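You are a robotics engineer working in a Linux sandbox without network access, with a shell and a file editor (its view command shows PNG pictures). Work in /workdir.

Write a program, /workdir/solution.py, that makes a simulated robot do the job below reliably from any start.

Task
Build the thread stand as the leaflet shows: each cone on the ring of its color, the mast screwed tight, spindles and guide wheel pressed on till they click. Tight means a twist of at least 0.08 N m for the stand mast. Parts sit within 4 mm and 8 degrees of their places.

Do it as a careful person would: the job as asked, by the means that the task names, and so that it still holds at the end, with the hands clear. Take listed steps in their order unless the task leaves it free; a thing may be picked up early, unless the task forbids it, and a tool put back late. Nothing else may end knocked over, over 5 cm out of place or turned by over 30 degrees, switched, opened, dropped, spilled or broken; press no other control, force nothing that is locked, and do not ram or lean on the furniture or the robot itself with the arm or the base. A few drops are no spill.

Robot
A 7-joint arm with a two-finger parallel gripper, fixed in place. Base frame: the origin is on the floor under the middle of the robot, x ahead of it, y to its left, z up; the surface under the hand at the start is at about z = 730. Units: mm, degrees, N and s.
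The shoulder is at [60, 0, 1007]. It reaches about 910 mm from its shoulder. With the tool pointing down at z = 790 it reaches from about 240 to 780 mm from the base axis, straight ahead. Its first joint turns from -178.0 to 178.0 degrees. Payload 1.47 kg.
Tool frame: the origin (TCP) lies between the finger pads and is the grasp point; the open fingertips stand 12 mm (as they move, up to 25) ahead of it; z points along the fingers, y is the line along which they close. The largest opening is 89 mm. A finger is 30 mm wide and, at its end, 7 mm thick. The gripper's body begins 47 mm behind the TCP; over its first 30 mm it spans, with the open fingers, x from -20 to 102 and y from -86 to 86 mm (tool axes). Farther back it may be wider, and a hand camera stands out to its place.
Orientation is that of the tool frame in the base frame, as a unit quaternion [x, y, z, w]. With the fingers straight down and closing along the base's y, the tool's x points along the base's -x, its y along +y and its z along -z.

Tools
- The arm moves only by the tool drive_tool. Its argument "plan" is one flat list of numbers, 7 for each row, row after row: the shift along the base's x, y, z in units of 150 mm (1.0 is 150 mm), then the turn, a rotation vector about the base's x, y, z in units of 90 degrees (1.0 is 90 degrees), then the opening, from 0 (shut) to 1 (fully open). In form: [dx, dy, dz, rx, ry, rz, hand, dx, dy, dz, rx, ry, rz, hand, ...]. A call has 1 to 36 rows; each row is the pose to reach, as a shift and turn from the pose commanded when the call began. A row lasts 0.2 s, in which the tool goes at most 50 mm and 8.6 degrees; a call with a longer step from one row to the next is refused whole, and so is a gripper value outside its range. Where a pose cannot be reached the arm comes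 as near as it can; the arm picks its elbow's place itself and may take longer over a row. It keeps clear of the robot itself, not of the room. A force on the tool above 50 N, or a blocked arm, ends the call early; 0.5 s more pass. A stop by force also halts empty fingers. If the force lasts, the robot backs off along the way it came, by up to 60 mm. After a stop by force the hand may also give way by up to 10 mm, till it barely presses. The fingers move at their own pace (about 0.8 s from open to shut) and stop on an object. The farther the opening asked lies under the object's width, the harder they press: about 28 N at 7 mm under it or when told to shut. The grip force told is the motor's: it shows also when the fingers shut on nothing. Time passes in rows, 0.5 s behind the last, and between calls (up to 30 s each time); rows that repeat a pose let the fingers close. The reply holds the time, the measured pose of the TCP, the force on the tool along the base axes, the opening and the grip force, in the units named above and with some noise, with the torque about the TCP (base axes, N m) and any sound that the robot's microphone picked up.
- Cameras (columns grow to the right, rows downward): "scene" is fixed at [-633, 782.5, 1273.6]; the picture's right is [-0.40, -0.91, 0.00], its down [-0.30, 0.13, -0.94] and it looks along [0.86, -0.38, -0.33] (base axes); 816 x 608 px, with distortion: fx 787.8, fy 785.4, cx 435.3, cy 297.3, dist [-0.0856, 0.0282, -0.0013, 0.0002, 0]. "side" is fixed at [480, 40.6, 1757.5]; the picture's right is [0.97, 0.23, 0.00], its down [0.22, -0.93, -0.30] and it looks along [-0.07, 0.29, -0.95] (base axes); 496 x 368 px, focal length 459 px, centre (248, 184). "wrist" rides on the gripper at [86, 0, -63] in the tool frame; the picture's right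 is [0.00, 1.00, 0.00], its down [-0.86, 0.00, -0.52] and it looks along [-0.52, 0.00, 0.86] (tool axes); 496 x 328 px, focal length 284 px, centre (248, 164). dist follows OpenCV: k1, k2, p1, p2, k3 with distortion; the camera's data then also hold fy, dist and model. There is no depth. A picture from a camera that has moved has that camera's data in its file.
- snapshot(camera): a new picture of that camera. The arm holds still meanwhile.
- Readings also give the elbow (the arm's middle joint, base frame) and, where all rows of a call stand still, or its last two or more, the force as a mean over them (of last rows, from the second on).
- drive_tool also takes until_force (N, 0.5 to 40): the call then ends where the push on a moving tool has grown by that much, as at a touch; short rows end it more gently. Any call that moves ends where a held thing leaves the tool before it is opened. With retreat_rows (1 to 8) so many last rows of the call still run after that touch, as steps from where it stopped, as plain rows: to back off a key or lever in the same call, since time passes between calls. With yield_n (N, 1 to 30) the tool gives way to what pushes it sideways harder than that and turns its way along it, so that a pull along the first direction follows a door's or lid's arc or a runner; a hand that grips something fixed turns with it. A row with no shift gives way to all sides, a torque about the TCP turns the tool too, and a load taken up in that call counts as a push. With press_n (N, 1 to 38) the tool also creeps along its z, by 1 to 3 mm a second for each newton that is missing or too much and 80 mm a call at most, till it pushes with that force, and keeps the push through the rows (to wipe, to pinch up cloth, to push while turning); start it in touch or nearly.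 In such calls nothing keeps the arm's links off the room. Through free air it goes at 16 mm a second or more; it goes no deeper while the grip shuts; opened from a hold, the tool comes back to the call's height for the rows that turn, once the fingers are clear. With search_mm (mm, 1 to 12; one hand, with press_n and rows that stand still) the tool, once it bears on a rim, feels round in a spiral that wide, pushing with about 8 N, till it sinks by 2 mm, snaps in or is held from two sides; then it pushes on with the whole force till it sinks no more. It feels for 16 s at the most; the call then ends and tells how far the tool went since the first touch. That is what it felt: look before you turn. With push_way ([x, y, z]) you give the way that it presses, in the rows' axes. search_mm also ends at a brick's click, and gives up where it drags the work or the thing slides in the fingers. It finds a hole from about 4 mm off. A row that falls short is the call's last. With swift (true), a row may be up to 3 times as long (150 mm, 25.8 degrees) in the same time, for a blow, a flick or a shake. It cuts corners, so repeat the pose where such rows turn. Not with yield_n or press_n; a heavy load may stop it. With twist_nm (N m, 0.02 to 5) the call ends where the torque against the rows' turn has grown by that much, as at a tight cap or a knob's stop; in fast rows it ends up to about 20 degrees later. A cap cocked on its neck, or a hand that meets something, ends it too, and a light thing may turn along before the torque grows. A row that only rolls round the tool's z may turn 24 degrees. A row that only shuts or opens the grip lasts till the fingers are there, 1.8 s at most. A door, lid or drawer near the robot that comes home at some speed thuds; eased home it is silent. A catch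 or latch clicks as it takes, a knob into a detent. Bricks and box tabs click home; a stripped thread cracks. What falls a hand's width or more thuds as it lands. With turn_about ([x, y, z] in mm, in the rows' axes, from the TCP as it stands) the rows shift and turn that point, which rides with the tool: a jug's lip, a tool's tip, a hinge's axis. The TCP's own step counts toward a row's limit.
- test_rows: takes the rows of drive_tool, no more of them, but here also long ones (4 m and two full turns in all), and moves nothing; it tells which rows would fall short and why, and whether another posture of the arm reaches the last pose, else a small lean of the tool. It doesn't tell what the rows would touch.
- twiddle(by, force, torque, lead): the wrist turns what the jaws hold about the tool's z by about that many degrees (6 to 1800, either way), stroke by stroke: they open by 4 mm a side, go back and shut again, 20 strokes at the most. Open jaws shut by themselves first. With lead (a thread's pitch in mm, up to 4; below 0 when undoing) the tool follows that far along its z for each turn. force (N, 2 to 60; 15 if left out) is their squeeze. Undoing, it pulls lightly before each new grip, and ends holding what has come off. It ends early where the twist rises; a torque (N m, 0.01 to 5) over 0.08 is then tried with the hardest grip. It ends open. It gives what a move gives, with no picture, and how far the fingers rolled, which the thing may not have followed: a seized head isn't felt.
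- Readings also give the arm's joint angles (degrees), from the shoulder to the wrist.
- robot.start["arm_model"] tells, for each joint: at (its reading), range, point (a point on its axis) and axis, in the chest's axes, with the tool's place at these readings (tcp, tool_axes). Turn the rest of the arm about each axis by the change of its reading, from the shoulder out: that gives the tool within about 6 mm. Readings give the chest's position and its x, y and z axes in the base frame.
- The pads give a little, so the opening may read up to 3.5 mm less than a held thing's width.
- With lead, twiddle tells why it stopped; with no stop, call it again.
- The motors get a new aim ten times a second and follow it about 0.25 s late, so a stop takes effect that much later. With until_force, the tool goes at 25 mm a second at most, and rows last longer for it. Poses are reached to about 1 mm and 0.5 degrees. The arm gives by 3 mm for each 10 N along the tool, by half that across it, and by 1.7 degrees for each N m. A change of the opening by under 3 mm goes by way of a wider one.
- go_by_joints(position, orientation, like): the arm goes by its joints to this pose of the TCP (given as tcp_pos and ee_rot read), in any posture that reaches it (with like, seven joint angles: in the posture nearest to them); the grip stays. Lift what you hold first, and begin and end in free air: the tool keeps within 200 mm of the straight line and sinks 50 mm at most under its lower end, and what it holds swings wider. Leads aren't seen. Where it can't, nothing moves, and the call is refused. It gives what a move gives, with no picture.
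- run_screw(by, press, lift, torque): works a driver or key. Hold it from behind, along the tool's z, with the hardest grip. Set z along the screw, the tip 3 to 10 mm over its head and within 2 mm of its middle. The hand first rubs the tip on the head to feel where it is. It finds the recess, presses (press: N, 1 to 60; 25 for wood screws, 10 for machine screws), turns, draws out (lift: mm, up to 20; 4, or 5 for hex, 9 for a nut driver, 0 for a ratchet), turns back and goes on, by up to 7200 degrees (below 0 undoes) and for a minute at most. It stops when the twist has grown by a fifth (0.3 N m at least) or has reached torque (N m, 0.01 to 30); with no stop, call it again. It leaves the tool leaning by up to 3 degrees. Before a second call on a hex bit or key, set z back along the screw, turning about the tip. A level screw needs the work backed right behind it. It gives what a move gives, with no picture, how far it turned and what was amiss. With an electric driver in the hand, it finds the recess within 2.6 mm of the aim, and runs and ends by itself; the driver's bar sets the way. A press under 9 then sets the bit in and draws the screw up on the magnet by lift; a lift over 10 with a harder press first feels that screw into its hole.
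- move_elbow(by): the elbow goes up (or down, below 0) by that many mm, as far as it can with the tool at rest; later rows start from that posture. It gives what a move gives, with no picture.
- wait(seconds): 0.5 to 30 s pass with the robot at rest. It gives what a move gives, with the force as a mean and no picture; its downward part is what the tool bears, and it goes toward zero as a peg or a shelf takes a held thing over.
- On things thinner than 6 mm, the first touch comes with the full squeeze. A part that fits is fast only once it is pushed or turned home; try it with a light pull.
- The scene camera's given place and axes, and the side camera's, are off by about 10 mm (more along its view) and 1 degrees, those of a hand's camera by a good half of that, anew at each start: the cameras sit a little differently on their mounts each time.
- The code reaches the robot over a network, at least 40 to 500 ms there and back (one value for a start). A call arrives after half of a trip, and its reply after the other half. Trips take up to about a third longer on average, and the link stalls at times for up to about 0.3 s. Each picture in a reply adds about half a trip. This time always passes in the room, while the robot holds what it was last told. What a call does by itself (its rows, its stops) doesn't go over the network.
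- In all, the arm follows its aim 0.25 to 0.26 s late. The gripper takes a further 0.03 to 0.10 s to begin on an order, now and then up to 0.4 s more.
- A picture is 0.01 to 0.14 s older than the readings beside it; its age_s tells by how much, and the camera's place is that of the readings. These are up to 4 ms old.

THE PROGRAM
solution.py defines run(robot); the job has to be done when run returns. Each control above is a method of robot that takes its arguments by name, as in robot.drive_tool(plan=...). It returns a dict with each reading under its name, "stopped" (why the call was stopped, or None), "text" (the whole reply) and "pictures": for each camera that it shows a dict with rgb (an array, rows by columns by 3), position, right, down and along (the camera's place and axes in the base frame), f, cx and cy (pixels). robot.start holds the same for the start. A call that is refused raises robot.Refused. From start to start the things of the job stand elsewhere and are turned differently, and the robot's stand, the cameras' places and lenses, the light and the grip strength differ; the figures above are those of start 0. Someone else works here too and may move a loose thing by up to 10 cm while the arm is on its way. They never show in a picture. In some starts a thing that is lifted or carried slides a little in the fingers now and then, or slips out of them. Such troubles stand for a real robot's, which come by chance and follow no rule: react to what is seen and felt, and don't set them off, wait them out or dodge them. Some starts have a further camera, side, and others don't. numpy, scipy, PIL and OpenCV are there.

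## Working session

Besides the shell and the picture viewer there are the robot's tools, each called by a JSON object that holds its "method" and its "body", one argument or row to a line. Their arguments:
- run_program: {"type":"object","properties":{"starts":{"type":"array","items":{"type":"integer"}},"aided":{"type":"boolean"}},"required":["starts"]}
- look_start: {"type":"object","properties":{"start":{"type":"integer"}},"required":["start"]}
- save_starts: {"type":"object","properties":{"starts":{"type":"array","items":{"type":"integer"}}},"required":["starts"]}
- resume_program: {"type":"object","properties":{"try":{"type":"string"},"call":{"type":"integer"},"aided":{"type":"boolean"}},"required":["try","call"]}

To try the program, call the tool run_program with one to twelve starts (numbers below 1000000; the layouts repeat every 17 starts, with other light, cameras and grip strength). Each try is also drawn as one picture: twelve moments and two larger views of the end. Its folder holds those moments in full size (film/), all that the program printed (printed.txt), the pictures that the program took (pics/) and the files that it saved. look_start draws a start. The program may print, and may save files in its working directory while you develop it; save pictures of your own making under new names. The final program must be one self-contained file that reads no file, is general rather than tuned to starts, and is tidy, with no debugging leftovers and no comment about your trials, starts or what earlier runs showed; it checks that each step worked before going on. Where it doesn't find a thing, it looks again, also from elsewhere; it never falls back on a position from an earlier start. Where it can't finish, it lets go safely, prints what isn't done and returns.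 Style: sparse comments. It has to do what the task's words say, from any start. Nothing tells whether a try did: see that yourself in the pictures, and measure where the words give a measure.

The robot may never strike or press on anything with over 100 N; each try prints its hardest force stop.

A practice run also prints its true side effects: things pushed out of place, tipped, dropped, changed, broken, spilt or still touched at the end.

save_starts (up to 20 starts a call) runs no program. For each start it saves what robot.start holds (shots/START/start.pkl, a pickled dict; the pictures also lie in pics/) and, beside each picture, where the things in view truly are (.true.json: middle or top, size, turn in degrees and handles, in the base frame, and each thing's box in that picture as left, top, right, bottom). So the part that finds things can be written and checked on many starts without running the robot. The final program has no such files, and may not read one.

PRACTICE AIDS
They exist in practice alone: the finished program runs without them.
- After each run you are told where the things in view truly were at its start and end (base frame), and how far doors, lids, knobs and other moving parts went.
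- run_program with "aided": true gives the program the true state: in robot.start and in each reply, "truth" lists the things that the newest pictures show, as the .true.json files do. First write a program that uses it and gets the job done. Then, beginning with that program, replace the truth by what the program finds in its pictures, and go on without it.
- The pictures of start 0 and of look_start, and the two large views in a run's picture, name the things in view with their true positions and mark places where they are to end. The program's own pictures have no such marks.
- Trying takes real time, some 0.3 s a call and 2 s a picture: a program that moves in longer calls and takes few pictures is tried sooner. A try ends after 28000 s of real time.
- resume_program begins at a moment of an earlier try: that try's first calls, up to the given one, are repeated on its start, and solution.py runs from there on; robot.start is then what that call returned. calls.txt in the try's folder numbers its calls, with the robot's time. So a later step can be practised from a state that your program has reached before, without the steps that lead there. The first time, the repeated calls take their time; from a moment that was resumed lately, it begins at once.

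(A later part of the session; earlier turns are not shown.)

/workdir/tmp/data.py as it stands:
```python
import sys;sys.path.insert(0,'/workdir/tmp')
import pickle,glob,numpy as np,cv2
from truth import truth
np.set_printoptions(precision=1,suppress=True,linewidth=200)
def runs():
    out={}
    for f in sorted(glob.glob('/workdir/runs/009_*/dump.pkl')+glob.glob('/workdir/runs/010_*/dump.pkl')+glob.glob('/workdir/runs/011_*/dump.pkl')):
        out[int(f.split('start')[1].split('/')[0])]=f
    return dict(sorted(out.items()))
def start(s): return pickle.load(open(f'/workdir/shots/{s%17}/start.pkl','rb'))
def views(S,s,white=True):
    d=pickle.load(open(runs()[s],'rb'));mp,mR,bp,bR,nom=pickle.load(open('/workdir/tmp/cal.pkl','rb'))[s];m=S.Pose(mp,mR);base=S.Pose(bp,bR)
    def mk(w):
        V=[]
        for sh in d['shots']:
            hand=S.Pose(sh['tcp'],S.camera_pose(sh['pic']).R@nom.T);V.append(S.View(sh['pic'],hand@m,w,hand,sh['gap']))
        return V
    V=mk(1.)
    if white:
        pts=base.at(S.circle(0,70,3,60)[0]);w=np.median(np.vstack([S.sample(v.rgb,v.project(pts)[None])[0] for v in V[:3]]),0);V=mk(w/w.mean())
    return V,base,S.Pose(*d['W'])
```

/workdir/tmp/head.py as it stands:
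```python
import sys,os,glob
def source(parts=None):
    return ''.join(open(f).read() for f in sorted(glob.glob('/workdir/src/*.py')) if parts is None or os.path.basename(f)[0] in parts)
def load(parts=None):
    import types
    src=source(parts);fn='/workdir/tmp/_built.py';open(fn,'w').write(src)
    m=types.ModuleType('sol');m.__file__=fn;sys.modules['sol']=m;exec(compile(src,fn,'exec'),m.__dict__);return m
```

```bash
cd /workdir && wc -l src/*.py tmp/mock.py && cat src/a_geometry.py src/b_arm.py
```

```text
  298 src/a_geometry.py
  169 src/b_arm.py
  241 src/c_pictures.py
  206 src/d_bench.py
  249 src/e_plans.py
  496 src/f_job.py
  185 tmp/mock.py
 1844 total
"""Builds the thread stand: spindles, pads, holders, cones, retainers, mast, guide wheel.

The hand camera is calibrated on the base's rings. Parts are found by fitting their outlines to
several pictures, gripped where the hand is clear of everything else, stood upright if need be,
measured again in the hand, and checked on the stand before the next one is fetched.
Units are mm, degrees and N, in the robot's base frame.
"""
import collections
import contextlib
import functools
import itertools

import cv2
import numpy as np
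from scipy.ndimage import gaussian_filter1d
from scipy.optimize import least_squares
from scipy.spatial.transform import Rotation

X, Y, Z = np.eye(3)
WIRE_SIDE = 2
BALL = 2.0


def unit(v):
    return v / np.maximum(np.linalg.norm(v, axis=-1, keepdims=True), 1e-9)


def norm(v):
    return float(np.linalg.norm(v))


def turn(vector):
    return Rotation.from_rotvec(vector, degrees=True).as_matrix()


def turn_between(first, second):
    return Rotation.from_matrix(second @ first.T).as_rotvec(degrees=True)


def angle(a, b):
    return np.degrees(np.arccos(np.clip((unit(a) * unit(b)).sum(axis=-1), -1, 1)))


def bearing(v):
    return np.degrees(np.arctan2(v[..., 1], v[..., 0]))


def wrap(degrees, period=360):
    return (degrees + period / 2) % period - period / 2


def heading(degrees):
    a = np.radians(degrees)
    return np.stack([np.cos(a), np.sin(a), np.zeros_like(a)], axis=-1)


def frame(z, x=X):
    """Axes with the given z, and with x as near to the given x as can be."""
    z = unit(np.asarray(z, float))
    if norm(np.cross(z, x)) < 1e-6:
        x = Y if abs(z[1]) < 0.9 else Z
    x = unit(x - (x @ z) * z)
    return np.column_stack([x, np.cross(z, x), z])


def circle(z, radius, count, phase=0.0):
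    """Points on a circle round the z axis, and their tangents."""
    a = phase + np.arange(count) * 360 / count
    return heading(a) * radius + Z * z, heading(a + 90)


def segment(start, end, spacing):
    """Points along a line, and their tangents."""
    start, end = np.asarray(start, float), np.asarray(end, float)
    count = max(1, round(norm(end - start) / spacing))
    share = (np.arange(count)[:, None] + 0.5) / count
    return start + share * (end - start), np.tile(unit(end - start), (count, 1))


class Pose:
    """A place and its axes, or a whole batch of them."""

    def __init__(self, p=(0, 0, 0), R=None):
        self.p = np.array(p, float)
        self.R = np.eye(3) if R is None else np.array(R, float)

    @classmethod
    def batch(cls, poses):
        return cls([pose.p for pose in poses], [pose.R for pose in poses])

    def __len__(self):
        return len(self.p)

    def __getitem__(self, index):
        return Pose(self.p[index], self.R[index])

    def __matmul__(self, other):
        return Pose(self.p + (self.R @ other.p[..., None])[..., 0], self.R @ other.R)

    @property
    def axis(self):
        return self.R[..., 2]

    @property
    def tilt(self):
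        return angle(self.axis, Z)

    def inverse(self):
        back = np.swapaxes(self.R, -1, -2)
        return Pose(-(back @ self.p[..., None])[..., 0], back)

    def at(self, points):
        points = np.asarray(points, float)
        if points.ndim == 1:
            return self.R @ points + self.p
        return points @ np.swapaxes(self.R, -1, -2) + self.p[..., None, :]

    def local(self, points):
        return (points - self.p) @ self.R

    def shifted(self, shift):
        return Pose(self.p + shift, self.R)

    def turned(self, vector, about):
        R = turn(vector)
        return Pose(about + R @ (self.p - about), R @ self.R)

    def toward(self, other, share):
        return Pose(self.p + share * (other.p - self.p), turn(share * turn_between(self.R, other.R)) @ self.R)


def same_pose(first, second, shift, degrees):
    return norm(first.p - second.p) < shift and norm(turn_between(first.R, second.R)) < degrees


class Shape:
    """A solid of revolution, given as (height, radius) corners above the middle of its foot.

    rims: its sharp circular edges. painted, black: the heights between which it is coloured, or black.
    leans: the tilts at which it can come to rest. grips: the heights at which it can be held.
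    sure: the score in pictures from which it counts as seen.
    """

    period = 15

    def __init__(self, name, colour, outer, rims, leans, grips, bore=None, painted=None, black=None, sure=0.36):
        self.name, self.colour, self.rims, self.leans, self.grips = name, colour, rims, leans, grips
        self.outer = np.array(outer, float)
        self.outer[:, 0] += np.arange(len(outer)) * 1e-4
        self.bore = np.array(bore or [(0, -9), (1, -9)], float)
        self.height, self.radius = self.outer.max(axis=0)
        self.painted, self.black, self.sure = painted or (0, self.height), black, sure
        self.middle = Z * self.height / 2
        self.size = float(np.hypot(self.height / 2, self.radius))
        self.balls = self._fill()
        self._outlines = {}

    def radius_at(self, z):
        return np.interp(z, *self.outer.T)

    def depth(self, points):
        """How far points lie inside the material; below 0 outside."""
        r, z = np.hypot(points[..., 0], points[..., 1]), points[..., 2]
        wall = np.minimum(self.radius_at(z) - r, r - np.interp(z, *self.bore.T))
        return np.minimum(wall, np.minimum(z, self.height - z))

    def distance(self, points):
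        """About how far points are from the part, its bore taken as filled."""
        r, z = np.hypot(points[..., 0], points[..., 1]), points[..., 2]
        beyond = np.maximum(-z, z - self.height)
        aside = r - self.radius_at(z)
        return np.where((beyond > 0) & (aside > 0), np.hypot(beyond, aside), np.maximum(beyond, aside))

    def _fill(self):
        """Balls (x, y, z, radius) that stand in for the part where clearance is judged."""
        rings = [(z, self.radius_at(z) - BALL) for z in np.linspace(BALL, self.height - BALL, round(self.height / 4.5))]
        rings += [(z, inner) for z, r in (rings[0], rings[-1]) for inner in np.arange(r - 6, 3, -6)]
        points = np.vstack([circle(z, r, int(r * 1.2) + 3, phase=z * 40)[0] for z, r in rings])
        return np.c_[points, np.full(len(points), BALL)]

    def outline(self, pose, eye):
        """Edge points seen from the eye, their tangents, and the side that the paint lies on."""
        sight = eye - pose.at(self.middle)
        key = (round(angle(sight, pose.axis) / 4), round(np.log(norm(sight)) * 3))
        if key not in self._outlines:
            slant = np.radians(key[0] * 4)
            eye = self.middle + np.exp(key[1] / 3) * np.array([np.sin(slant), 0, np.cos(slant)])
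            self._outlines[key] = self._outline(eye)
        points, tangents, sides = self._outlines[key]
        R = frame(pose.axis, sight)
        return points @ R.T + pose.p, tangents @ R.T, sides

    def _outline(self, eye):
        pieces = [circle(z, r, int(np.clip(r * 2.2, 20, 44))) for z, r in self.rims]
        for (z0, r0), (z1, r1) in zip(self.outer, self.outer[1:]):
            cosine = (r0 + (r1 - r0) / (z1 - z0) * (eye[2] - z0)) / max(eye[0], 1e-6)
            if z1 - z0 > 3 and abs(cosine) < 1:
                for way in heading(np.degrees(np.arccos(cosine)) * np.array([-1, 1])):
                    pieces.append(segment(way * r0 + Z * z0, way * r1 + Z * z1, max(3, self.height / 30)))
        points, tangents = (np.vstack(part) for part in zip(*pieces))
        rays = unit(eye - points)
        steps = np.arange(0.8, 2 * self.size, 0.8)
        seen = self.depth(points[:, None] + rays[:, None] * steps[:, None]).max(axis=1) < 0.2
        points, tangents, rays = points[seen], tangents[seen], rays[seen]
        across = unit(np.cross(tangents, rays))
        steps = np.arange(2 * self.size, -2 * self.size, -0.8)
        sides = np.zeros(len(points))
        for side in (-1, 1):
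            probes = (points + side * across)[:, None] + rays[:, None] * steps[:, None]
            inside = self.depth(probes) > 0
            z = probes[np.arange(len(points)), inside.argmax(axis=1), 2]
            sides += side * (inside.any(axis=1) & (z >= self.painted[0]) & (z <= self.painted[1]))
        return points, tangents, sides


class Wheel(Shape):
    """A hub with six spokes along its x axis and every 60 degrees, a wire rim and eyelets."""

    RIM, EYELETS, WIRE, LEVEL = 51.3, 56.7, 1.5, 3.6
    period = 60

    def __init__(self):
        super().__init__("guide wheel", None, [(0, 10.8), (24, 10.8)], [(24, 10.8)], leans=(), grips=(19, 14), sure=0.3)
        pieces = [circle(self.LEVEL, self.RIM, 72, phase=2.5)]
        for way in heading(np.arange(6) * 60):
            pieces.append(segment(way * 17 + Z * self.LEVEL, way * 47 + Z * self.LEVEL, 3.5))
        self.wires = tuple(np.vstack(part) for part in zip(*pieces))
        points = np.vstack([self.wires[0], circle(self.LEVEL, self.EYELETS + 3, 6)[0]])
        self.balls = np.vstack([self.balls, np.c_[points, np.full(len(points), BALL)]])

    def outline(self, pose, eye):
        wires = pose.at(self.wires[0]), self.wires[1] @ pose.R.T, np.full(len(self.wires[0]), WIRE_SIDE)
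        return tuple(np.concatenate(pair) for pair in zip(super().outline(pose, eye), wires))


class Drawing:
    """Flat lines whose look doesn't depend on where they are seen from."""

    middle = np.zeros(3)

    def __init__(self, colour, pieces):
        self.colour = colour
        self.points, self.tangents = (np.vstack([piece[i] for piece in pieces]) for i in range(2))
        self.sides = np.concatenate([np.full(len(points), side) for points, _, side in pieces])

    def outline(self, pose, eye):
        return pose.at(self.points), self.tangents @ pose.R.T, self.sides


def ring_edges(station):
    inner, outer = (circle(0, radius, 44) for radius in RING_RADII)
    return [(inner[0] + station, inner[1], 1), (outer[0] + station, outer[1], -1)]


def cone_shape(colour):
    outer = [(0, 24.8), (4.9, 24.8), (9.3, 27.8), (74.5, 19.2), (76.6, 17), (76.6, 11.6), (85, 11.6)]
    rims = [(0, 17), (0, 24.8), (4.9, 24.8), (9.3, 27.8), (74.5, 19.2), (76.6, 11.6), (85, 11.6), (85, 8.4)]
    return Shape(colour + " cone", colour, outer, rims, leans=(14, 98), grips=(58, 42),
                 bore=[(0, 17), (85, 8.4)], painted=(5, 76.7))


def lines(ends, spacing, side):
    return [(*segment(start, end, spacing), side) for start, end in ends]


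SPINDLE = Shape("spindle", None, [(0, 3), (1, 3.6), (13, 3.6), (13, 7), (15, 7), (16, 4.7), (131, 4.7), (133, 3.4)],
                [(0, 3), (13.5, 6.9), (131, 4.7)], leans=(91,), grips=(112, 80), black=(20, 125), sure=0.45)
PAD = Shape("felt pad", "dark", [(0, 27), (10, 27)], [(0.5, 27), (10, 27), (0, 7.5), (10, 7.5)],
            leans=(20, 90), grips=(5, 7.5), bore=[(0, 7.5), (10, 7.5)])
HOLDER = Shape("cone holder", "red", [(0, 14.8), (39, 11.3), (40, 10.5)], [(0, 14.8), (39.8, 10.6), (0, 5.1), (40, 5.1)],
               leans=(25, 95, 180), grips=(28, 18), bore=[(0, 5.1), (40, 5.1)])
RETAINER = Shape("retainer", None, [(0, 13.3), (8.5, 13.3), (14, 9)],
                 [(0, 13.3), (8.5, 13.3), (14, 9), (0, 5), (14, 5)],
                 leans=(39, 90, 180), grips=(5, 6.5), bore=[(0, 5), (14, 5)])
MAST = Shape("mast", None, [(0, 9.5), (15.4, 9.5), (15.4, 5.2), (150, 5.2), (150, 12.2), (177.5, 12.2), (177.5, 4), (190.5, 4)],
             [(0, 9.5), (15.4, 9.5), (150, 12.2), (177.5, 12.2), (190, 3.8)], leans=(89,), grips=(164,),
             black=(153, 175), sure=0.42)
WHEEL = Wheel()
COLOURS = ("blue", "gold", "green")
CONES = {colour: cone_shape(colour) for colour in COLOURS}

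# The base's frame lies in the middle of its top, with x toward the blue ring.
BASE_RADIUS, BASE_HEIGHT, BOARD_HEIGHT, RACK_HEIGHT, SPINDLE_PIN = 98.0, 20.0, 11.0, 16.0, 13.0
TABLE_HEIGHT, THREAD_PITCH = 730.0, 1.25
RING_RADII, RACK_HALF = (22.2, 35.7), np.array([62.0, 11.5])
STATIONS = {colour: 58 * heading(120 * i) for i, colour in enumerate(COLOURS)}
BASE = Drawing("vivid", [edge for station in STATIONS.values() for edge in ring_edges(station)])

# The board's frame lies in the middle of its top, with y toward the leaflet.
BOARD_HALF = np.array([360.0, 150.0])
BOARD_CORNERS = np.array([[-1, -1, 0], [1, -1, 0], [1, 1, 0], [-1, 1, 0]]) * [*BOARD_HALF, 0]
BOARD = Drawing(None, lines(zip(BOARD_CORNERS, np.roll(BOARD_CORNERS, 1, axis=0)), 10, 0))

# The leaflet is an A3 card; its frame lies in the middle of its lower edge.
LEAFLET_HALF, LEAFLET_LENGTH, LEAFLET_SLOPE = 210.0, 297.0, 60.0
LEAFLET = Drawing(None, lines([((-201, y, 0), (201, y, 0)) for y in (3, 95, 182)]
                              + [((x, 8, 0), (x, 182, 0)) for x in (-205, 0, 205)]
                              + [((x, 95, 0), (x, 182, 0)) for x in (-100.5, 100.5)], 7, WIRE_SIDE))


class Chain:
    """The arm's joints, from the model that the robot gives of itself."""

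    FREE = [0, 1, 3, 4, 5]

    def __init__(self, start):
        model = start["arm_model"]
        chest = Pose(start["chest position"], np.transpose(start["chest axes"]))
        self.rest, self.limits = np.array(model["at"]), np.array(model["range"])
        self.points, self.axes = chest.at(model["point"]), unit(np.array(model["axis"]) @ chest.R.T)
        self.tool = chest @ Pose(model["tcp"], np.transpose(model["tool_axes"]))
        self.shoulder = self.points[0]

    def forward(self, joints):
        """The tool's poses, and each joint's axis and point, for rows of joint angles."""
        link, axes, points = Pose(), [], []
        for axis, point, change in zip(self.axes, self.points, (joints - self.rest).T):
            R = turn(change[:, None] * axis)
            link = link @ Pose(point - R @ point, R)
            axes.append(link.R @ axis)
            points.append(link.at(point))
        return link @ self.tool, np.stack(axes, axis=1), np.stack(points, axis=1)

    def solve(self, goals):
        """Joint angles with the elbow upright, the joints' places, and which goals are well in reach."""
        joints = np.tile([0.0, 0, 0, 75, 0, 75, 0], (len(goals), 1))
        joints[:, 0] = bearing(goals.p - 250 * goals.axis - self.shoulder)
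        for _ in range(16):
            tool, axes, points = self.forward(joints)
            error = np.c_[goals.p - tool.p, 250 * (goals.axis - tool.axis)]
            axes, levers = axes[:, self.FREE], tool.p[:, None] - points[:, self.FREE]
            J = np.concatenate([np.cross(axes, levers), 250 * np.cross(axes, tool.axis[:, None])], axis=2)
            step = np.degrees(np.linalg.solve(J @ J.transpose(0, 2, 1) + 60 * np.eye(5), J @ error[..., None]))
            joints[:, self.FREE] += step[..., 0] / np.maximum(1, np.abs(step).max(axis=1) / 25)
        tool, _, points = self.forward(joints)
        joints[:, 6] = bearing(np.einsum("ni,nij->nj", goals.R[..., 0], tool.R))
        reached = np.linalg.norm(error, axis=1) < 1
        reached &= ((joints > self.limits[:, 0] + 12) & (joints < self.limits[:, 1] - 12)).all(axis=1)
        reached &= (joints[:, 3] > 38) & (np.abs(joints[:, 4]) < 110) & (joints[:, 5] > -50)
        return joints, points, reached


FULL_OPENING = 89.1


def fingertip(gap):
    """How far the fingertips stand ahead of the TCP; the fingers swing forward as they shut."""
    return np.sqrt(55 ** 2 - (gap / 2 - 9.03) ** 2) - 29.6


def hand_boxes(gap):
    """The hand as boxes in the tool's frame: low corner, high corner, spacing of points on them."""
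    tip, y = fingertip(gap), gap / 2
    finger = [((-15, y, tip - 14), (15, y + 7, tip), 5), ((-15, y, tip - 42), (15, y + 14, tip - 14), 7),
              ((-12, y, tip - 60), (12, y + 24, tip - 40), 9), ((-10, 20, -95), (10, y + 42, tip - 52), 12)]
    other = [((a[0], -b[1], a[2]), (b[0], -a[1], b[2]), spacing) for a, b, spacing in finger]
    body = [((-23, -52, -80), (23, 52, -47), 10), ((-38, -52, -152), (38, 52, -80), 16),
            ((-60, -20, -123), (-20, 20, -78), 14), ((72, -17, -100), (112, 17, -60), 12),
            ((30, -6, -128), (80, 6, -85), 14), ((-50, -50, -300), (50, 50, -152), 25)]
    return finger + other + body


@functools.lru_cache(maxsize=None)
def hand_balls(gap):
    """Balls on the hand's surface; the sparser they stand, the larger they are."""
    balls = []
    for low, high, spacing in hand_boxes(gap):
        lines = [np.linspace(a, b, int(np.ceil((b - a) / spacing)) + 1) for a, b in zip(low, high)]
        points = np.array(list(itertools.product(*lines)))
        points = points[((points == low) | (points == high)).any(axis=1)]
        balls.append(np.c_[points, np.full(len(points), (spacing - 5) * 0.6)])
    return np.vstack(balls)


def straight(start, end, step=45.0):
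    count = int(max(norm(end.p - start.p) / step, norm(turn_between(start.R, end.R)) / 7.8)) + 1
    return [start.toward(end, (i + 1) / count) for i in range(count)]


class Arm:
    """Sends rows to the robot, and keeps track of the commanded pose that rows count from."""

    def __init__(self, robot):
        self.robot, self.chain = robot, Chain(robot.start)
        self.read(robot.start)
        self.opening = self.gap
        self.resume()

    def read(self, reply):
        self.tool = Pose(reply["tcp_pos"], Rotation.from_quat(reply["ee_rot"]).as_matrix())
        self.joints = np.array(reply["joint angles"])
        self.gap, self.force = reply["finger_gap"], np.array(reply["contact_force"])
        self.stopped, self.text = reply["stopped"], reply["text"]

    def resume(self):
        self.aim, self.doubt = self.tool, 20.0

    def plan(self, poses):
        """Rows for as many of the poses as fit in one call, and how many those are."""
        rows, last, count = [], np.zeros(6), 0
        for pose in poses:
            row = np.r_[(pose.p - self.aim.p) / 150, turn_between(self.aim.R, pose.R) / 90]
            pieces = int(max(norm((row - last)[:3]) * 150 / 49, norm((row - last)[3:]) * 90 / 8.4)) + 1
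            if len(rows) + pieces > 36:
                break
            rows += list(np.linspace(last, row, pieces + 1)[1:])
            last, count = row, count + 1
        hand = np.clip(self.opening / FULL_OPENING, 0, 1)
        return np.c_[rows, np.full(len(rows), hand)].ravel().tolist(), count

    def can_follow(self, poses):
        return "would fall short" not in self.robot.test_rows(plan=self.plan(poses)[0])

    def follow(self, poses, **options):
        """Goes through the poses; False if something ended that early."""
        while poses:
            plan, count = self.plan(poses)
            self.read(self.robot.drive_tool(plan=plan, **options))
            if self.stopped or "out of reach" in self.text:
                self.resume()
                return False
            self.doubt += 0.02 + norm(poses[count - 1].p - self.aim.p) / 400
            self.aim, poses = poses[count - 1], poses[count:]
        self.aim = self.aim.toward(self.tool, self.doubt / (self.doubt + 1))
        self.doubt /= self.doubt + 1
        return True

    def move(self, goal, step=45.0, settle=1, **options):
        return self.follow(straight(self.aim, goal, step) + [goal] * settle, **options)

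    def lower(self, goal):
        """Goes down slowly; False if the hand or its load met something."""
        near = goal.shifted(Z * min(7, self.aim.p[2] - goal.p[2]))
        return self.follow(straight(self.aim, near, 20) + straight(near, goal, 2.5), until_force=5)

    def align(self, goal, point, tolerance, height_tolerance=2.0):
        """Every move ends a little off, so this nudges the tool till a point that rides with it is in place."""
        for attempt in range(14):
            miss, leeway = self.tool.at(point) - goal.at(point), 1 + attempt / 12
            if norm(miss[:2]) < tolerance * leeway and abs(miss[2]) < height_tolerance * leeway:
                break
            if not self.follow([goal.shifted(Z * 0.05 * (-1) ** attempt)]):
                break

    def press(self, force, rows):
        """Creeps straight down till it pushes with that force; True if something clicked."""
        self.read(self.robot.drive_tool(plan=self.plan([self.aim] * rows)[0], press_n=force, push_way=[0, 0, -1]))
        self.resume()
        return any(sound in self.text for sound in ("snap", "click"))

    def twiddle(self, by, torque):
        reply = self.robot.twiddle(by=by, force=15, torque=torque, lead=np.sign(by) * THREAD_PITCH)
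        self.read(reply)
        self.resume()
        self.opening = self.gap

    def unwind(self):
        """Brings the elbow upright again, with the tool ending where it is."""
        joints = self.chain.solve(Pose.batch([self.aim]))[0][0]
        quaternion = Rotation.from_matrix(self.aim.R).as_quat()
        self.read(self.robot.go_by_joints(position=self.aim.p.tolist(), orientation=quaternion.tolist(),
                                          like=joints.tolist()))
        self.resume()

    def set_opening(self, opening):
        self.opening = opening
        self.read(self.robot.drive_tool(plan=self.plan([self.aim] * 2)[0]))
```

```bash
cd /workdir && cat src/f_job.py
```

```text
# entry: how far over its home a part meets its post. drop: how far over its home it may be let go.
Seat = collections.namedtuple("Seat", "shape home entry drop tolerance")


def seats():
    """Each part's place on the base, in the leaflet's order."""
    stations = [STATIONS[colour] for colour in ("blue", "green", "gold")]
    cones = [CONES[colour] for colour in ("blue", "green", "gold")]
    top, on_pad, on_cone = SPINDLE.height - SPINDLE_PIN, PAD.height, PAD.height + cones[0].height
    return ([Seat(SPINDLE, Pose(at - Z * SPINDLE_PIN), SPINDLE_PIN, 0, 0.5) for at in stations]
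            + [Seat(PAD, Pose(at), top, 90, 1.0) for at in stations]
            + [Seat(HOLDER, Pose(at + Z * on_pad), top - on_pad, 75, 0.6) for at in stations]
            + [Seat(cone, Pose(at + Z * on_pad), top - on_pad, 24, 1.2) for cone, at in zip(cones, stations)]
            + [Seat(RETAINER, Pose(at + Z * on_cone), top - on_cone, 6, 0.6) for at in stations]
            + [Seat(MAST, Pose(Z * 4), 13, 0, 0.6), Seat(WHEEL, Pose(Z * 181.7), 13, 0, 0.6)])


SEATS = seats()
COUNTS = collections.Counter(seat.shape for seat in SEATS)
SEARCH_ORDER = (*CONES.values(), HOLDER, PAD, MAST, SPINDLE, WHEEL, RETAINER)
SURVEY = ((-90, -130), (-290, -130), (-290, 60), (-290, 230), (-90, 150), (100, 150), (310, 130), (310, -130), (100, -130))
# Where to try when a part bears on its post's end: across the fingers, and along their line.
NUDGES = ((0, 0), (0, 0), (1.5, 0), (-1.5, 0), (0, 1.5), (0, -1.5), (3, 0), (-3, 0), (1.8, 1.8), (-1.8, -1.8),
          (1.8, -1.8), (-1.8, 1.8), (4.5, 0), (-4.5, 0))
SHOWN, TIGHT = 0.3, 0.15


class Setback(Exception):
    """A step went wrong and has to be begun afresh."""


class Slip(Setback):
    """The part has left the fingers."""


class Unfinished(Exception):
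    """The job can't go on."""


def between_fingers(shape, held):
    """The held pose with the part's axis midway between the fingers, where they put it."""
    axis = held.axis * [1, 0, 1]
    return Pose(held.p * [1, 0, 1], frame(axis, held.R[:, 0] if shape is WHEEL else np.cross(Y, axis)))


class Worker:
    """Moves the hand about the bench, and keeps what is known of the bench up to date."""

    def __init__(self, robot):
        self.robot, self.arm = robot, Arm(robot)
        hand = Pose(self.arm.tool.p, self.arm.chain.tool.R)
        self.mount = self.stated_mount = hand.inverse() @ camera_pose(robot.start["pictures"]["wrist"])
        self.bench = self.planner = None
        self.white, self.carried = 1.0, []
        self.watching = self.base_moved = False

    def travel(self, goal):
        for attempt in range(2):
            if attempt or abs(self.arm.joints[2]) > 45:
                self.rise_to(self.bench.board.p[2] + MAST.height + 70)
                self.arm.unwind()
            clear, poses = self.planner.route(goal, self.carried)
            if clear < 3:
                raise Setback("there is no clear way for the hand")
            if self.arm.can_follow(poses):
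                arrived = self.arm.follow(poses)
                self.check_grip()
                if arrived:
                    return
                if "force" in (self.arm.stopped or ""):
                    raise Setback("the hand met something on its way")
        raise Setback("the arm can't get there")

    def rise(self, by, step=30.0):
        self.arm.move(self.arm.aim.shifted(Z * by), step, settle=0)
        self.check_grip()

    def rise_to(self, height):
        balls = self.planner.moving_balls(self.carried)
        lowest = (self.arm.aim.at(balls[:, :3])[:, 2] - balls[:, 3]).min()
        if lowest < height:
            self.rise(height - lowest)

    def check_grip(self):
        for thing in self.carried:
            thing.pose = self.arm.tool @ thing.held
            if self.arm.gap < 0.6 * thing.width:
                self.carried, thing.lost, thing.views = [], True, []
                self.arm.set_opening(opening_for(thing.width))
                raise Slip(f"the {thing.shape.name} slipped out of the fingers")

    def picture(self):
        picture = self.robot.snapshot(camera="wrist")["pictures"]["wrist"]
        hand = camera_pose(picture) @ self.stated_mount.inverse()
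        view = View(picture, hand @ self.mount, self.white, hand, self.arm.gap)
        if self.watching:
            self.watch(view)
        return view

    def look(self, point, distance, yaw=None):
        if not self.carried:
            self.arm.opening = 0
        cost, pose = self.planner.viewpoint(point, distance, self.mount, self.carried, yaw)
        if not np.isfinite(cost):
            raise Setback("the camera can't get to see there")
        self.travel(pose)
        return self.picture()

    def watch(self, view):
        """Notes where a picture shows that the base or a loose thing is no longer where it was."""
        bench = self.bench
        for thing in bench.loose():
            others = bench.others(thing)
            if (thing not in self.carried and not thing.stayed and not thing.perched
                    and in_sight(thing.shape, thing.pose, view, others, 400) > 0.75):
                thing.lost = scan(thing.shape, thing.pose, grid(3, 1.5), [view], others).max() < 0.2
        if in_sight(BASE, bench.base, view, bench.others(), 330) > 0.3:
            base = fit(BASE, bench.base, [view], bench.others(), slack=(1, 1, 0.01, 0.01, 0.01, 0.7))
            self.base_moved |= not same_pose(base, bench.base, 1.3, 1.2) or match(BASE, base, [view], bench.others()) < SHOWN

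    def set_bench(self, base, ceiling):
        self.bench = Bench(base)
        self.planner = Planner(self.arm, self.bench)
        self.planner.ceiling = ceiling

    def find_base(self):
        """Looks where the first pictures suggest, then all round, till the rings show."""
        height, ahead = TABLE_HEIGHT + BOARD_HEIGHT + BASE_HEIGHT, np.array([400, 100])
        guesses = [find_rings(View(picture, camera_pose(picture)), height, ahead, 600)
                   for picture in self.robot.start["pictures"].values()]
        guesses = [pose for score, pose in sorted(guesses, key=lambda pair: -pair[0]) if score > 0.15]
        guesses += [Pose(heading(way) * 550 + Z * height, turn(Z * way)) for way in (0, 35, 70, -35, -70)]
        for guess in guesses:
            self.set_bench(guess, ceiling=265)
            with contextlib.suppress(Setback):
                view = self.look(guess.p, 420)
                score, base = find_rings(view, height, guess.p, 330)
                if score > 0.55:
                    white = np.median(sample(view.rgb, view.project(base.at(circle(0, 70, 3, 60)[0]))[None])[0], axis=0)
                    self.white = white / white.mean()
                    return self.set_bench(base, ceiling=MAST.height + 10)
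        raise Unfinished("the base wasn't found")

    def calibrate(self, views):
        """Finds the hand camera's true mount, and with it the base, from views of the rings."""
        self.mount, base, miss = calibrate(views, self.mount, self.bench.base, self.bench.others())
        if miss > 0.6:
            raise Setback("the views of the base don't agree")
        self.bench.move_base(base)

    def get_bearings(self):
        bench = self.bench
        rings = [self.look(bench.base.p, 310, yaw) for yaw in (0, 120, -120)]
        found = [find_rings(view, bench.base.p[2], bench.base.p, 150)[1] for view in rings]
        bench.base = Pose(np.mean([base.p for base in found], axis=0), found[0].R)
        self.calibrate(rings)
        self.set_bench(bench.base, self.planner.ceiling)
        views = rings + self.survey()
        self.bench.locate_fixtures(views)
        if not self.identify(SEARCH_ORDER, views):
            views += self.survey(90)
            self.identify(SEARCH_ORDER, views, fallen=True)
        self.planner.ceiling = -99
        self.calibrate(rings + [self.look(self.bench.base.p, 170, yaw) for yaw in (-90, 90)])
        self.bench.board.p[2] = self.bench.base.p[2] - BASE_HEIGHT
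        for view in views:
            view.camera = view.hand @ self.mount
        self.watching = True

    def survey(self, yaw=None):
        views = []
        for place in SURVEY:
            with contextlib.suppress(Setback):
                views.append(self.look(self.bench.board.at([*place, 0]), 360, yaw))
        return views

    def identify(self, shapes, views, centre=None, fallen=False):
        """Adds the missing things of those shapes that the views show; True if none is missing then."""
        bench, complete = self.bench, True
        centre, reach = (bench.board.p, 520) if centre is None else (centre, 200)
        for shape in shapes:
            missing = COUNTS[shape] - sum(thing.shape is shape for thing in bench.others())
            if missing:
                found = bench.search(shape, missing, views, centre, reach, fallen)[:missing]
                found = [thing for thing in found if thing.score > shape.sure]
                bench.things += found
                bench.locate_rack()
                complete &= len(found) == missing
        return complete

    def relocate_base(self):
        bench = self.bench
        views = [self.look(bench.base.p, 290, yaw) for yaw in (60, -60)]
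        guesses = [bench.base] + [find_rings(view, bench.base.p[2], bench.base.p, 180)[1] for view in views]
        found = []
        for guess in guesses:
            for spans in ((12, 6), (4, 2, 2)):
                bench.move_base(guess)
                guess = fit(BASE, guess, views, bench.others(), slack=(9, 9, 0.01, 0.01, 0.01, 9), spans=spans)
            found.append((match(BASE, guess, views, bench.others()), guess))
        score, base = max(found, key=lambda pair: pair[0])
        bench.move_base(base if score > SHOWN else guesses[0])
        self.base_moved = score <= SHOWN
        if self.base_moved:
            raise Setback("the base doesn't show where it was")

    def catch_up(self, needed):
        """Looks for whatever has moved: near where it was, and for a needed shape then all over the table."""
        bench = self.bench
        if self.base_moved:
            self.relocate_base()
        for thing in [thing for thing in bench.things if thing.lost]:
            place = np.r_[thing.middle[:2], bench.board.p[2]]
            views = [self.look(place, 330, yaw) for yaw in (60, -60)]
            bench.things.remove(thing)
            if self.identify([thing.shape], views, place) or self.identify([thing.shape], views, place, fallen=True):
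                bench.things[-1].stayed = norm(bench.things[-1].middle - thing.middle) < 5
        for yaw in (None, 90, -90):
            if not bench.loose(needed):
                self.identify([needed], self.survey(yaw), fallen=True)
        if not bench.loose(needed):
            raise Unfinished(f"the {needed.name} wasn't found")

    def inspect(self, thing):
        """Fits a thing afresh to a picture from close by."""
        bench, shape, view = self.bench, thing.shape, self.picture()
        alone, joint = (bench.examine(shape, thing.middle, views, bench.others(thing))
                        for views in ([view], [view] + thing.views))
        thing.lost = match(shape, joint.pose, [view], bench.others(thing)) < max(shape.sure, alone.score - 0.15)
        if thing.lost:
            raise Setback(f"the {shape.name} isn't where it was")
        thing.pose = alone.pose if max(alone.pose.tilt, joint.pose.tilt) < 1 else joint.pose
        thing.views = joint.views

    def measure(self, thing):
        """Finds how the part lies in the fingers now."""
        view, shape = self.picture(), thing.shape
        hand, grip = view.hand, Z * (fingertip(view.gap) - 7)
        shifts = grid(15, 1.5)[:, [0, 2, 1]]
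        trials = []
        for pitch in np.arange(-40, 41, 2 if shape.size > 60 else 5):
            pose = hand @ thing.held.turned(Y * pitch, grip)
            scores = scan(shape, pose, shifts @ hand.R.T, [view]) - np.linalg.norm(shifts, axis=1) / 200
            trials.append((scores.max() - abs(pitch) / 500, pose.shifted(hand.R @ shifts[scores.argmax()])))
        poses = [hand @ thing.held, max(trials, key=lambda pair: pair[0])[1]]
        if shape in (HOLDER, RETAINER):
            poses.append(reversed_end_for_end(shape, poses[0]))
        poses = [fit(shape, pose, [view], slack=(2, 0.3, 1.5, 0.3, 4, 15), axes=hand.R, about=hand.at(grip))
                 for pose in poses]
        scores = [match(shape, pose, [view]) - doubt for pose, doubt in zip(poses, (0, 0.05, 0.1))]
        if max(scores) > 0.2:
            thing.held = between_fingers(shape, hand.inverse() @ poses[np.argmax(scores)])


class Builder(Worker):
    """Fetches the parts and seats them."""

    def __init__(self, robot):
        super().__init__(robot)
        self.done, self.barred = 0, []

    def build(self):
        self.find_base()
        self.persist(self.get_bearings, 3)
        for seat in SEATS:
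            self.barred = []
            self.persist(functools.partial(self.install, seat), 12)
            self.done += 1

    def persist(self, step, attempts):
        """Repeats a step till it doesn't give False."""
        for _ in range(attempts):
            try:
                if step() is not False:
                    return
            except (Setback, self.robot.Refused) as trouble:
                print(f"Trying again: {trouble}.")
                with contextlib.suppress(Setback, self.robot.Refused):
                    self.rise(60, step=15)
        raise Unfinished("a step kept failing")

    def install(self, seat):
        """One go at a part: True if it is home then. The go may also just stand it up or clear its way."""
        thing = self.carried[0] if self.carried else self.fetch(seat)
        try:
            if thing.shape is not seat.shape or not self.deliver(thing, seat):
                self.set_down(thing)
        except Slip as slip:
            print(f"Trying again: {slip}.")
            self.rise(70)
        near = norm((thing.pose.p - self.bench.base.at(seat.home.p))[:2]) < 30
        return bool(thing.shape is seat.shape and near and self.confirm(thing, seat))

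    def grasp_for(self, thing, seat, without=()):
        """A grasp to seat the thing from, else one to stand it up from, else one to lay it down better."""
        planner = self.planner
        purposes = [lambda hold: planner.setting_down(thing, hold.pose, hold.width, True)[0],
                    lambda hold: planner.setting_down(thing, hold.pose, hold.width, False)[0]]
        if thing.shape is seat.shape:
            purposes.insert(0, lambda hold: planner.seating(thing, hold.pose, hold.width, seat)[0])
        return next(filter(None, (planner.grasp(thing, purpose, self.barred, without) for purpose in purposes)), None)

    def choose(self, seat):
        """The part to fetch and its grasp; where none can be gripped, a loose thing that is in the way."""
        bench = self.bench
        things = sorted(bench.loose(seat.shape), key=lambda thing: (not thing.perched, thing.pose.tilt // 10,
                                                                    -self.elbow_room(thing)))
        for thing in things:
            if grasp := self.grasp_for(thing, seat):
                return thing, grasp
        for thing, other in itertools.product(things, bench.loose()):
            if (other.shape not in (SPINDLE, MAST, seat.shape) and norm(other.middle - thing.middle) < 170
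                    and self.grasp_for(thing, seat, [other]) and (grasp := self.grasp_for(other, seat))):
                return other, grasp
        raise Unfinished(f"the hand can't get at the {seat.shape.name}")

    def elbow_room(self, thing):
        return min(other.distance(thing.middle) for other in self.bench.others(thing))

    def fetch(self, seat):
        self.catch_up(seat.shape)
        thing, grasp = self.choose(seat)
        if not thing.perched:
            self.arm.opening = grasp.opening
            cost, hover = self.planner.hover(grasp)
            if np.isfinite(cost):
                self.travel(hover)
            else:
                self.look(thing.middle, 200)
            self.inspect(thing)
            if self.base_moved or any(other.lost for other in self.bench.things):
                raise Setback("something nearby has moved")
            if not (grasp := self.grasp_for(thing, seat)):
                raise Setback(f"the {thing.shape.name} can't be gripped as it lies")
        self.pick(thing, grasp)
        return thing

    def pick(self, thing, grasp):
        arm = self.arm
        arm.opening = grasp.opening
        tips = grasp.tool.at(hand_balls(round(grasp.opening))[:, :3])[:, 2].min()
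        self.barred.append(grasp.tool)
        self.travel(grasp.tool.shifted(Z * max(25, thing.points[:, 2].max() - tips + 14)))
        if not arm.lower(grasp.tool) and arm.tool.p[2] > grasp.tool.p[2] + 2:
            thing.lost = True
            raise Setback(f"the fingers met something over the {thing.shape.name}")
        arm.align(grasp.tool, Z * fingertip(grasp.width), 1.0, 0.8)
        arm.set_opening(0)
        if abs(arm.gap - grasp.width) > 3.5:
            arm.set_opening(grasp.opening)
            thing.lost = True
            raise Setback(f"the fingers didn't close on the {thing.shape.name} as they should")
        self.barred.pop()
        thing.held = between_fingers(thing.shape, arm.tool.inverse() @ thing.pose)
        thing.width, thing.views, thing.perched, thing.stayed = arm.gap, [], False, False
        self.carried = [thing]
        self.rise(30, step=8)

    def release(self, rise):
        (thing,), self.carried = self.carried, []
        thing.pose = self.arm.tool @ thing.held
        self.arm.set_opening(opening_for(thing.width, 14))
        self.rise(rise)

    def set_down(self, thing):
        plans = (self.planner.setting_down(thing, thing.held, thing.width, upright) for upright in (True, False))
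        tool = next((tool for cost, tool in plans if np.isfinite(cost)), None)
        if tool is None:
            raise Unfinished(f"there is no place to set the {thing.shape.name} down")
        place, held = tool @ thing.held, thing.held
        self.travel(tool.shifted(Z * 35))
        self.measure(thing)
        if not same_pose(held, thing.held, 8, 8):
            raise Setback(f"the {thing.shape.name} has shifted in the fingers")
        tool = place @ thing.held.inverse()
        self.arm.move(tool.shifted(Z * 20))
        self.arm.lower(tool.shifted(Z * 2))
        self.arm.press(2, rows=6)
        self.check_grip()
        self.release(70)

    def deliver(self, thing, seat):
        """Carries the part to its seat and leaves it there; False if it can't be seated from this hold."""
        for _ in range(4):
            cost, spin, drop = self.planner.seating(thing, thing.held, thing.width, seat)
            if not np.isfinite(cost):
                return False
            home, held = seat.home @ Pose(R=turn(Z * spin)), thing.held
            self.travel(self.tool_over(thing, home, seat.entry + 22))
            self.measure(thing)
            if self.base_moved:
                self.relocate_base()
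            elif same_pose(held, thing.held, 5, 5):
                break
        self.enter(thing, seat, home)
        if thing.shape is MAST:
            self.screw(thing, home)
        elif not thing.fastened:
            self.arm.lower(self.arm.aim.shifted(Z * (max(drop, 2) - self.height_over(thing, home))))
            if drop == 0:
                self.arm.press(5, rows=5)
        self.check_grip()
        self.release(max(50, seat.entry + 15 - drop))
        return True

    def tool_over(self, thing, home, height):
        return (self.bench.base @ home).shifted(Z * height) @ thing.held.inverse()

    def height_over(self, thing, home):
        return (self.arm.tool @ thing.held).p[2] - self.bench.base.at(home.p)[2]

    def enter(self, thing, seat, home):
        """Gets the part onto its post or into its hole, and presses it till it clicks if it is to click."""
        arm, clicks = self.arm, thing.shape in (SPINDLE, WHEEL)
        for across, along in NUDGES:
            line = arm.aim.R[:, 1]
            goal = self.tool_over(thing, home, seat.entry + 4).shifted(line * along + unit(np.cross(line, Z)) * across)
            arm.move(goal, step=10)
            arm.align(goal, thing.held.p, seat.tolerance)
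            self.check_grip()
            thing.fastened = arm.press(8 if clicks else 5, rows=10) and clicks
            sunk = seat.entry - self.height_over(thing, home)
            for force in (14, 22) if clicks and sunk > 3 else ():
                if force < 20 or not thing.fastened:
                    thing.fastened |= arm.press(force, rows=5)
            self.check_grip()
            if thing.fastened if clicks else sunk > min(10, seat.entry - 8):
                return
            if not clicks or sunk < 8:
                thing.held = thing.held.shifted(thing.held.axis * sunk)
            self.rise(max(sunk, 0) + 14, step=5)
            self.measure(thing)
            if self.base_moved:
                break
        raise Setback(f"the {thing.shape.name} didn't go onto its place")

    def screw(self, thing, home):
        """Screws the mast tight if it lies along the tool's axis; else it is left standing, to be gripped anew."""
        arm = self.arm
        if angle(thing.held.axis, -Z) > 2.5 or abs(thing.held.at(Z * MAST.grips[0])[0]) > 2:
            return
        start = self.height_over(thing, home)
        for _ in range(4):
            arm.twiddle(1440, TIGHT)
            if arm.stopped:
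                break
        thing.fastened = "torque" in (arm.stopped or "") and start - self.height_over(thing, home) > 3
        if not thing.fastened:
            arm.twiddle(-1800, 2 * TIGHT)

    def confirm(self, thing, seat):
        """Looks whether the part is home. If it is on its post short of that, it is perched, else lost."""
        bench, shape = self.bench, thing.shape
        thing.perched, thing.lost, lifts = True, False, np.outer(np.arange(-2, seat.entry + 4, 0.5), Z)
        for yaw in (None, 60, -60):
            home = bench.base @ seat.home
            thing.pose = home
            view = self.picture() if yaw is None else self.look(home.at(shape.middle), 220, yaw)
            if self.base_moved:
                self.relocate_base()
                continue
            scores = scan(shape, home, lifts, [view], bench.others(thing)) - lifts[:, 2].clip(0, 8) / 200
            lift = lifts[scores.argmax()]
            thing.pose, thing.lost = home.shifted(lift), scores.max() < SHOWN
            if not thing.lost and lift[2] < 3 and (thing.fastened or shape not in (SPINDLE, MAST, WHEEL)):
                thing.home, thing.perched = seat.home, False
                return True
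        if thing.fastened and shape is MAST:
            raise Unfinished("the mast is tight, but doesn't show at its height")
        thing.fastened = False
        return False

    def withdraw(self):
        """Sets down what is still held, and takes the hand clear of everything."""
        if self.bench is None:
            return
        with contextlib.suppress(Setback, Unfinished, self.robot.Refused):
            for thing in self.carried:
                self.set_down(thing)
        with contextlib.suppress(Setback, self.robot.Refused):
            if self.carried:
                self.arm.lower(self.arm.aim.shifted(Z * (TABLE_HEIGHT - self.carried[0].points[:, 2].min())))
                self.release(60)
            self.rise_to(self.bench.base.p[2] + 280)


def run(robot):
    builder = Builder(robot)
    try:
        builder.build()
    except Unfinished as reason:
        left = ", ".join(seat.shape.name for seat in SEATS[builder.done:])
        print(f"Not finished: {reason}. Still to be fitted: {left}.")
    builder.withdraw()
```

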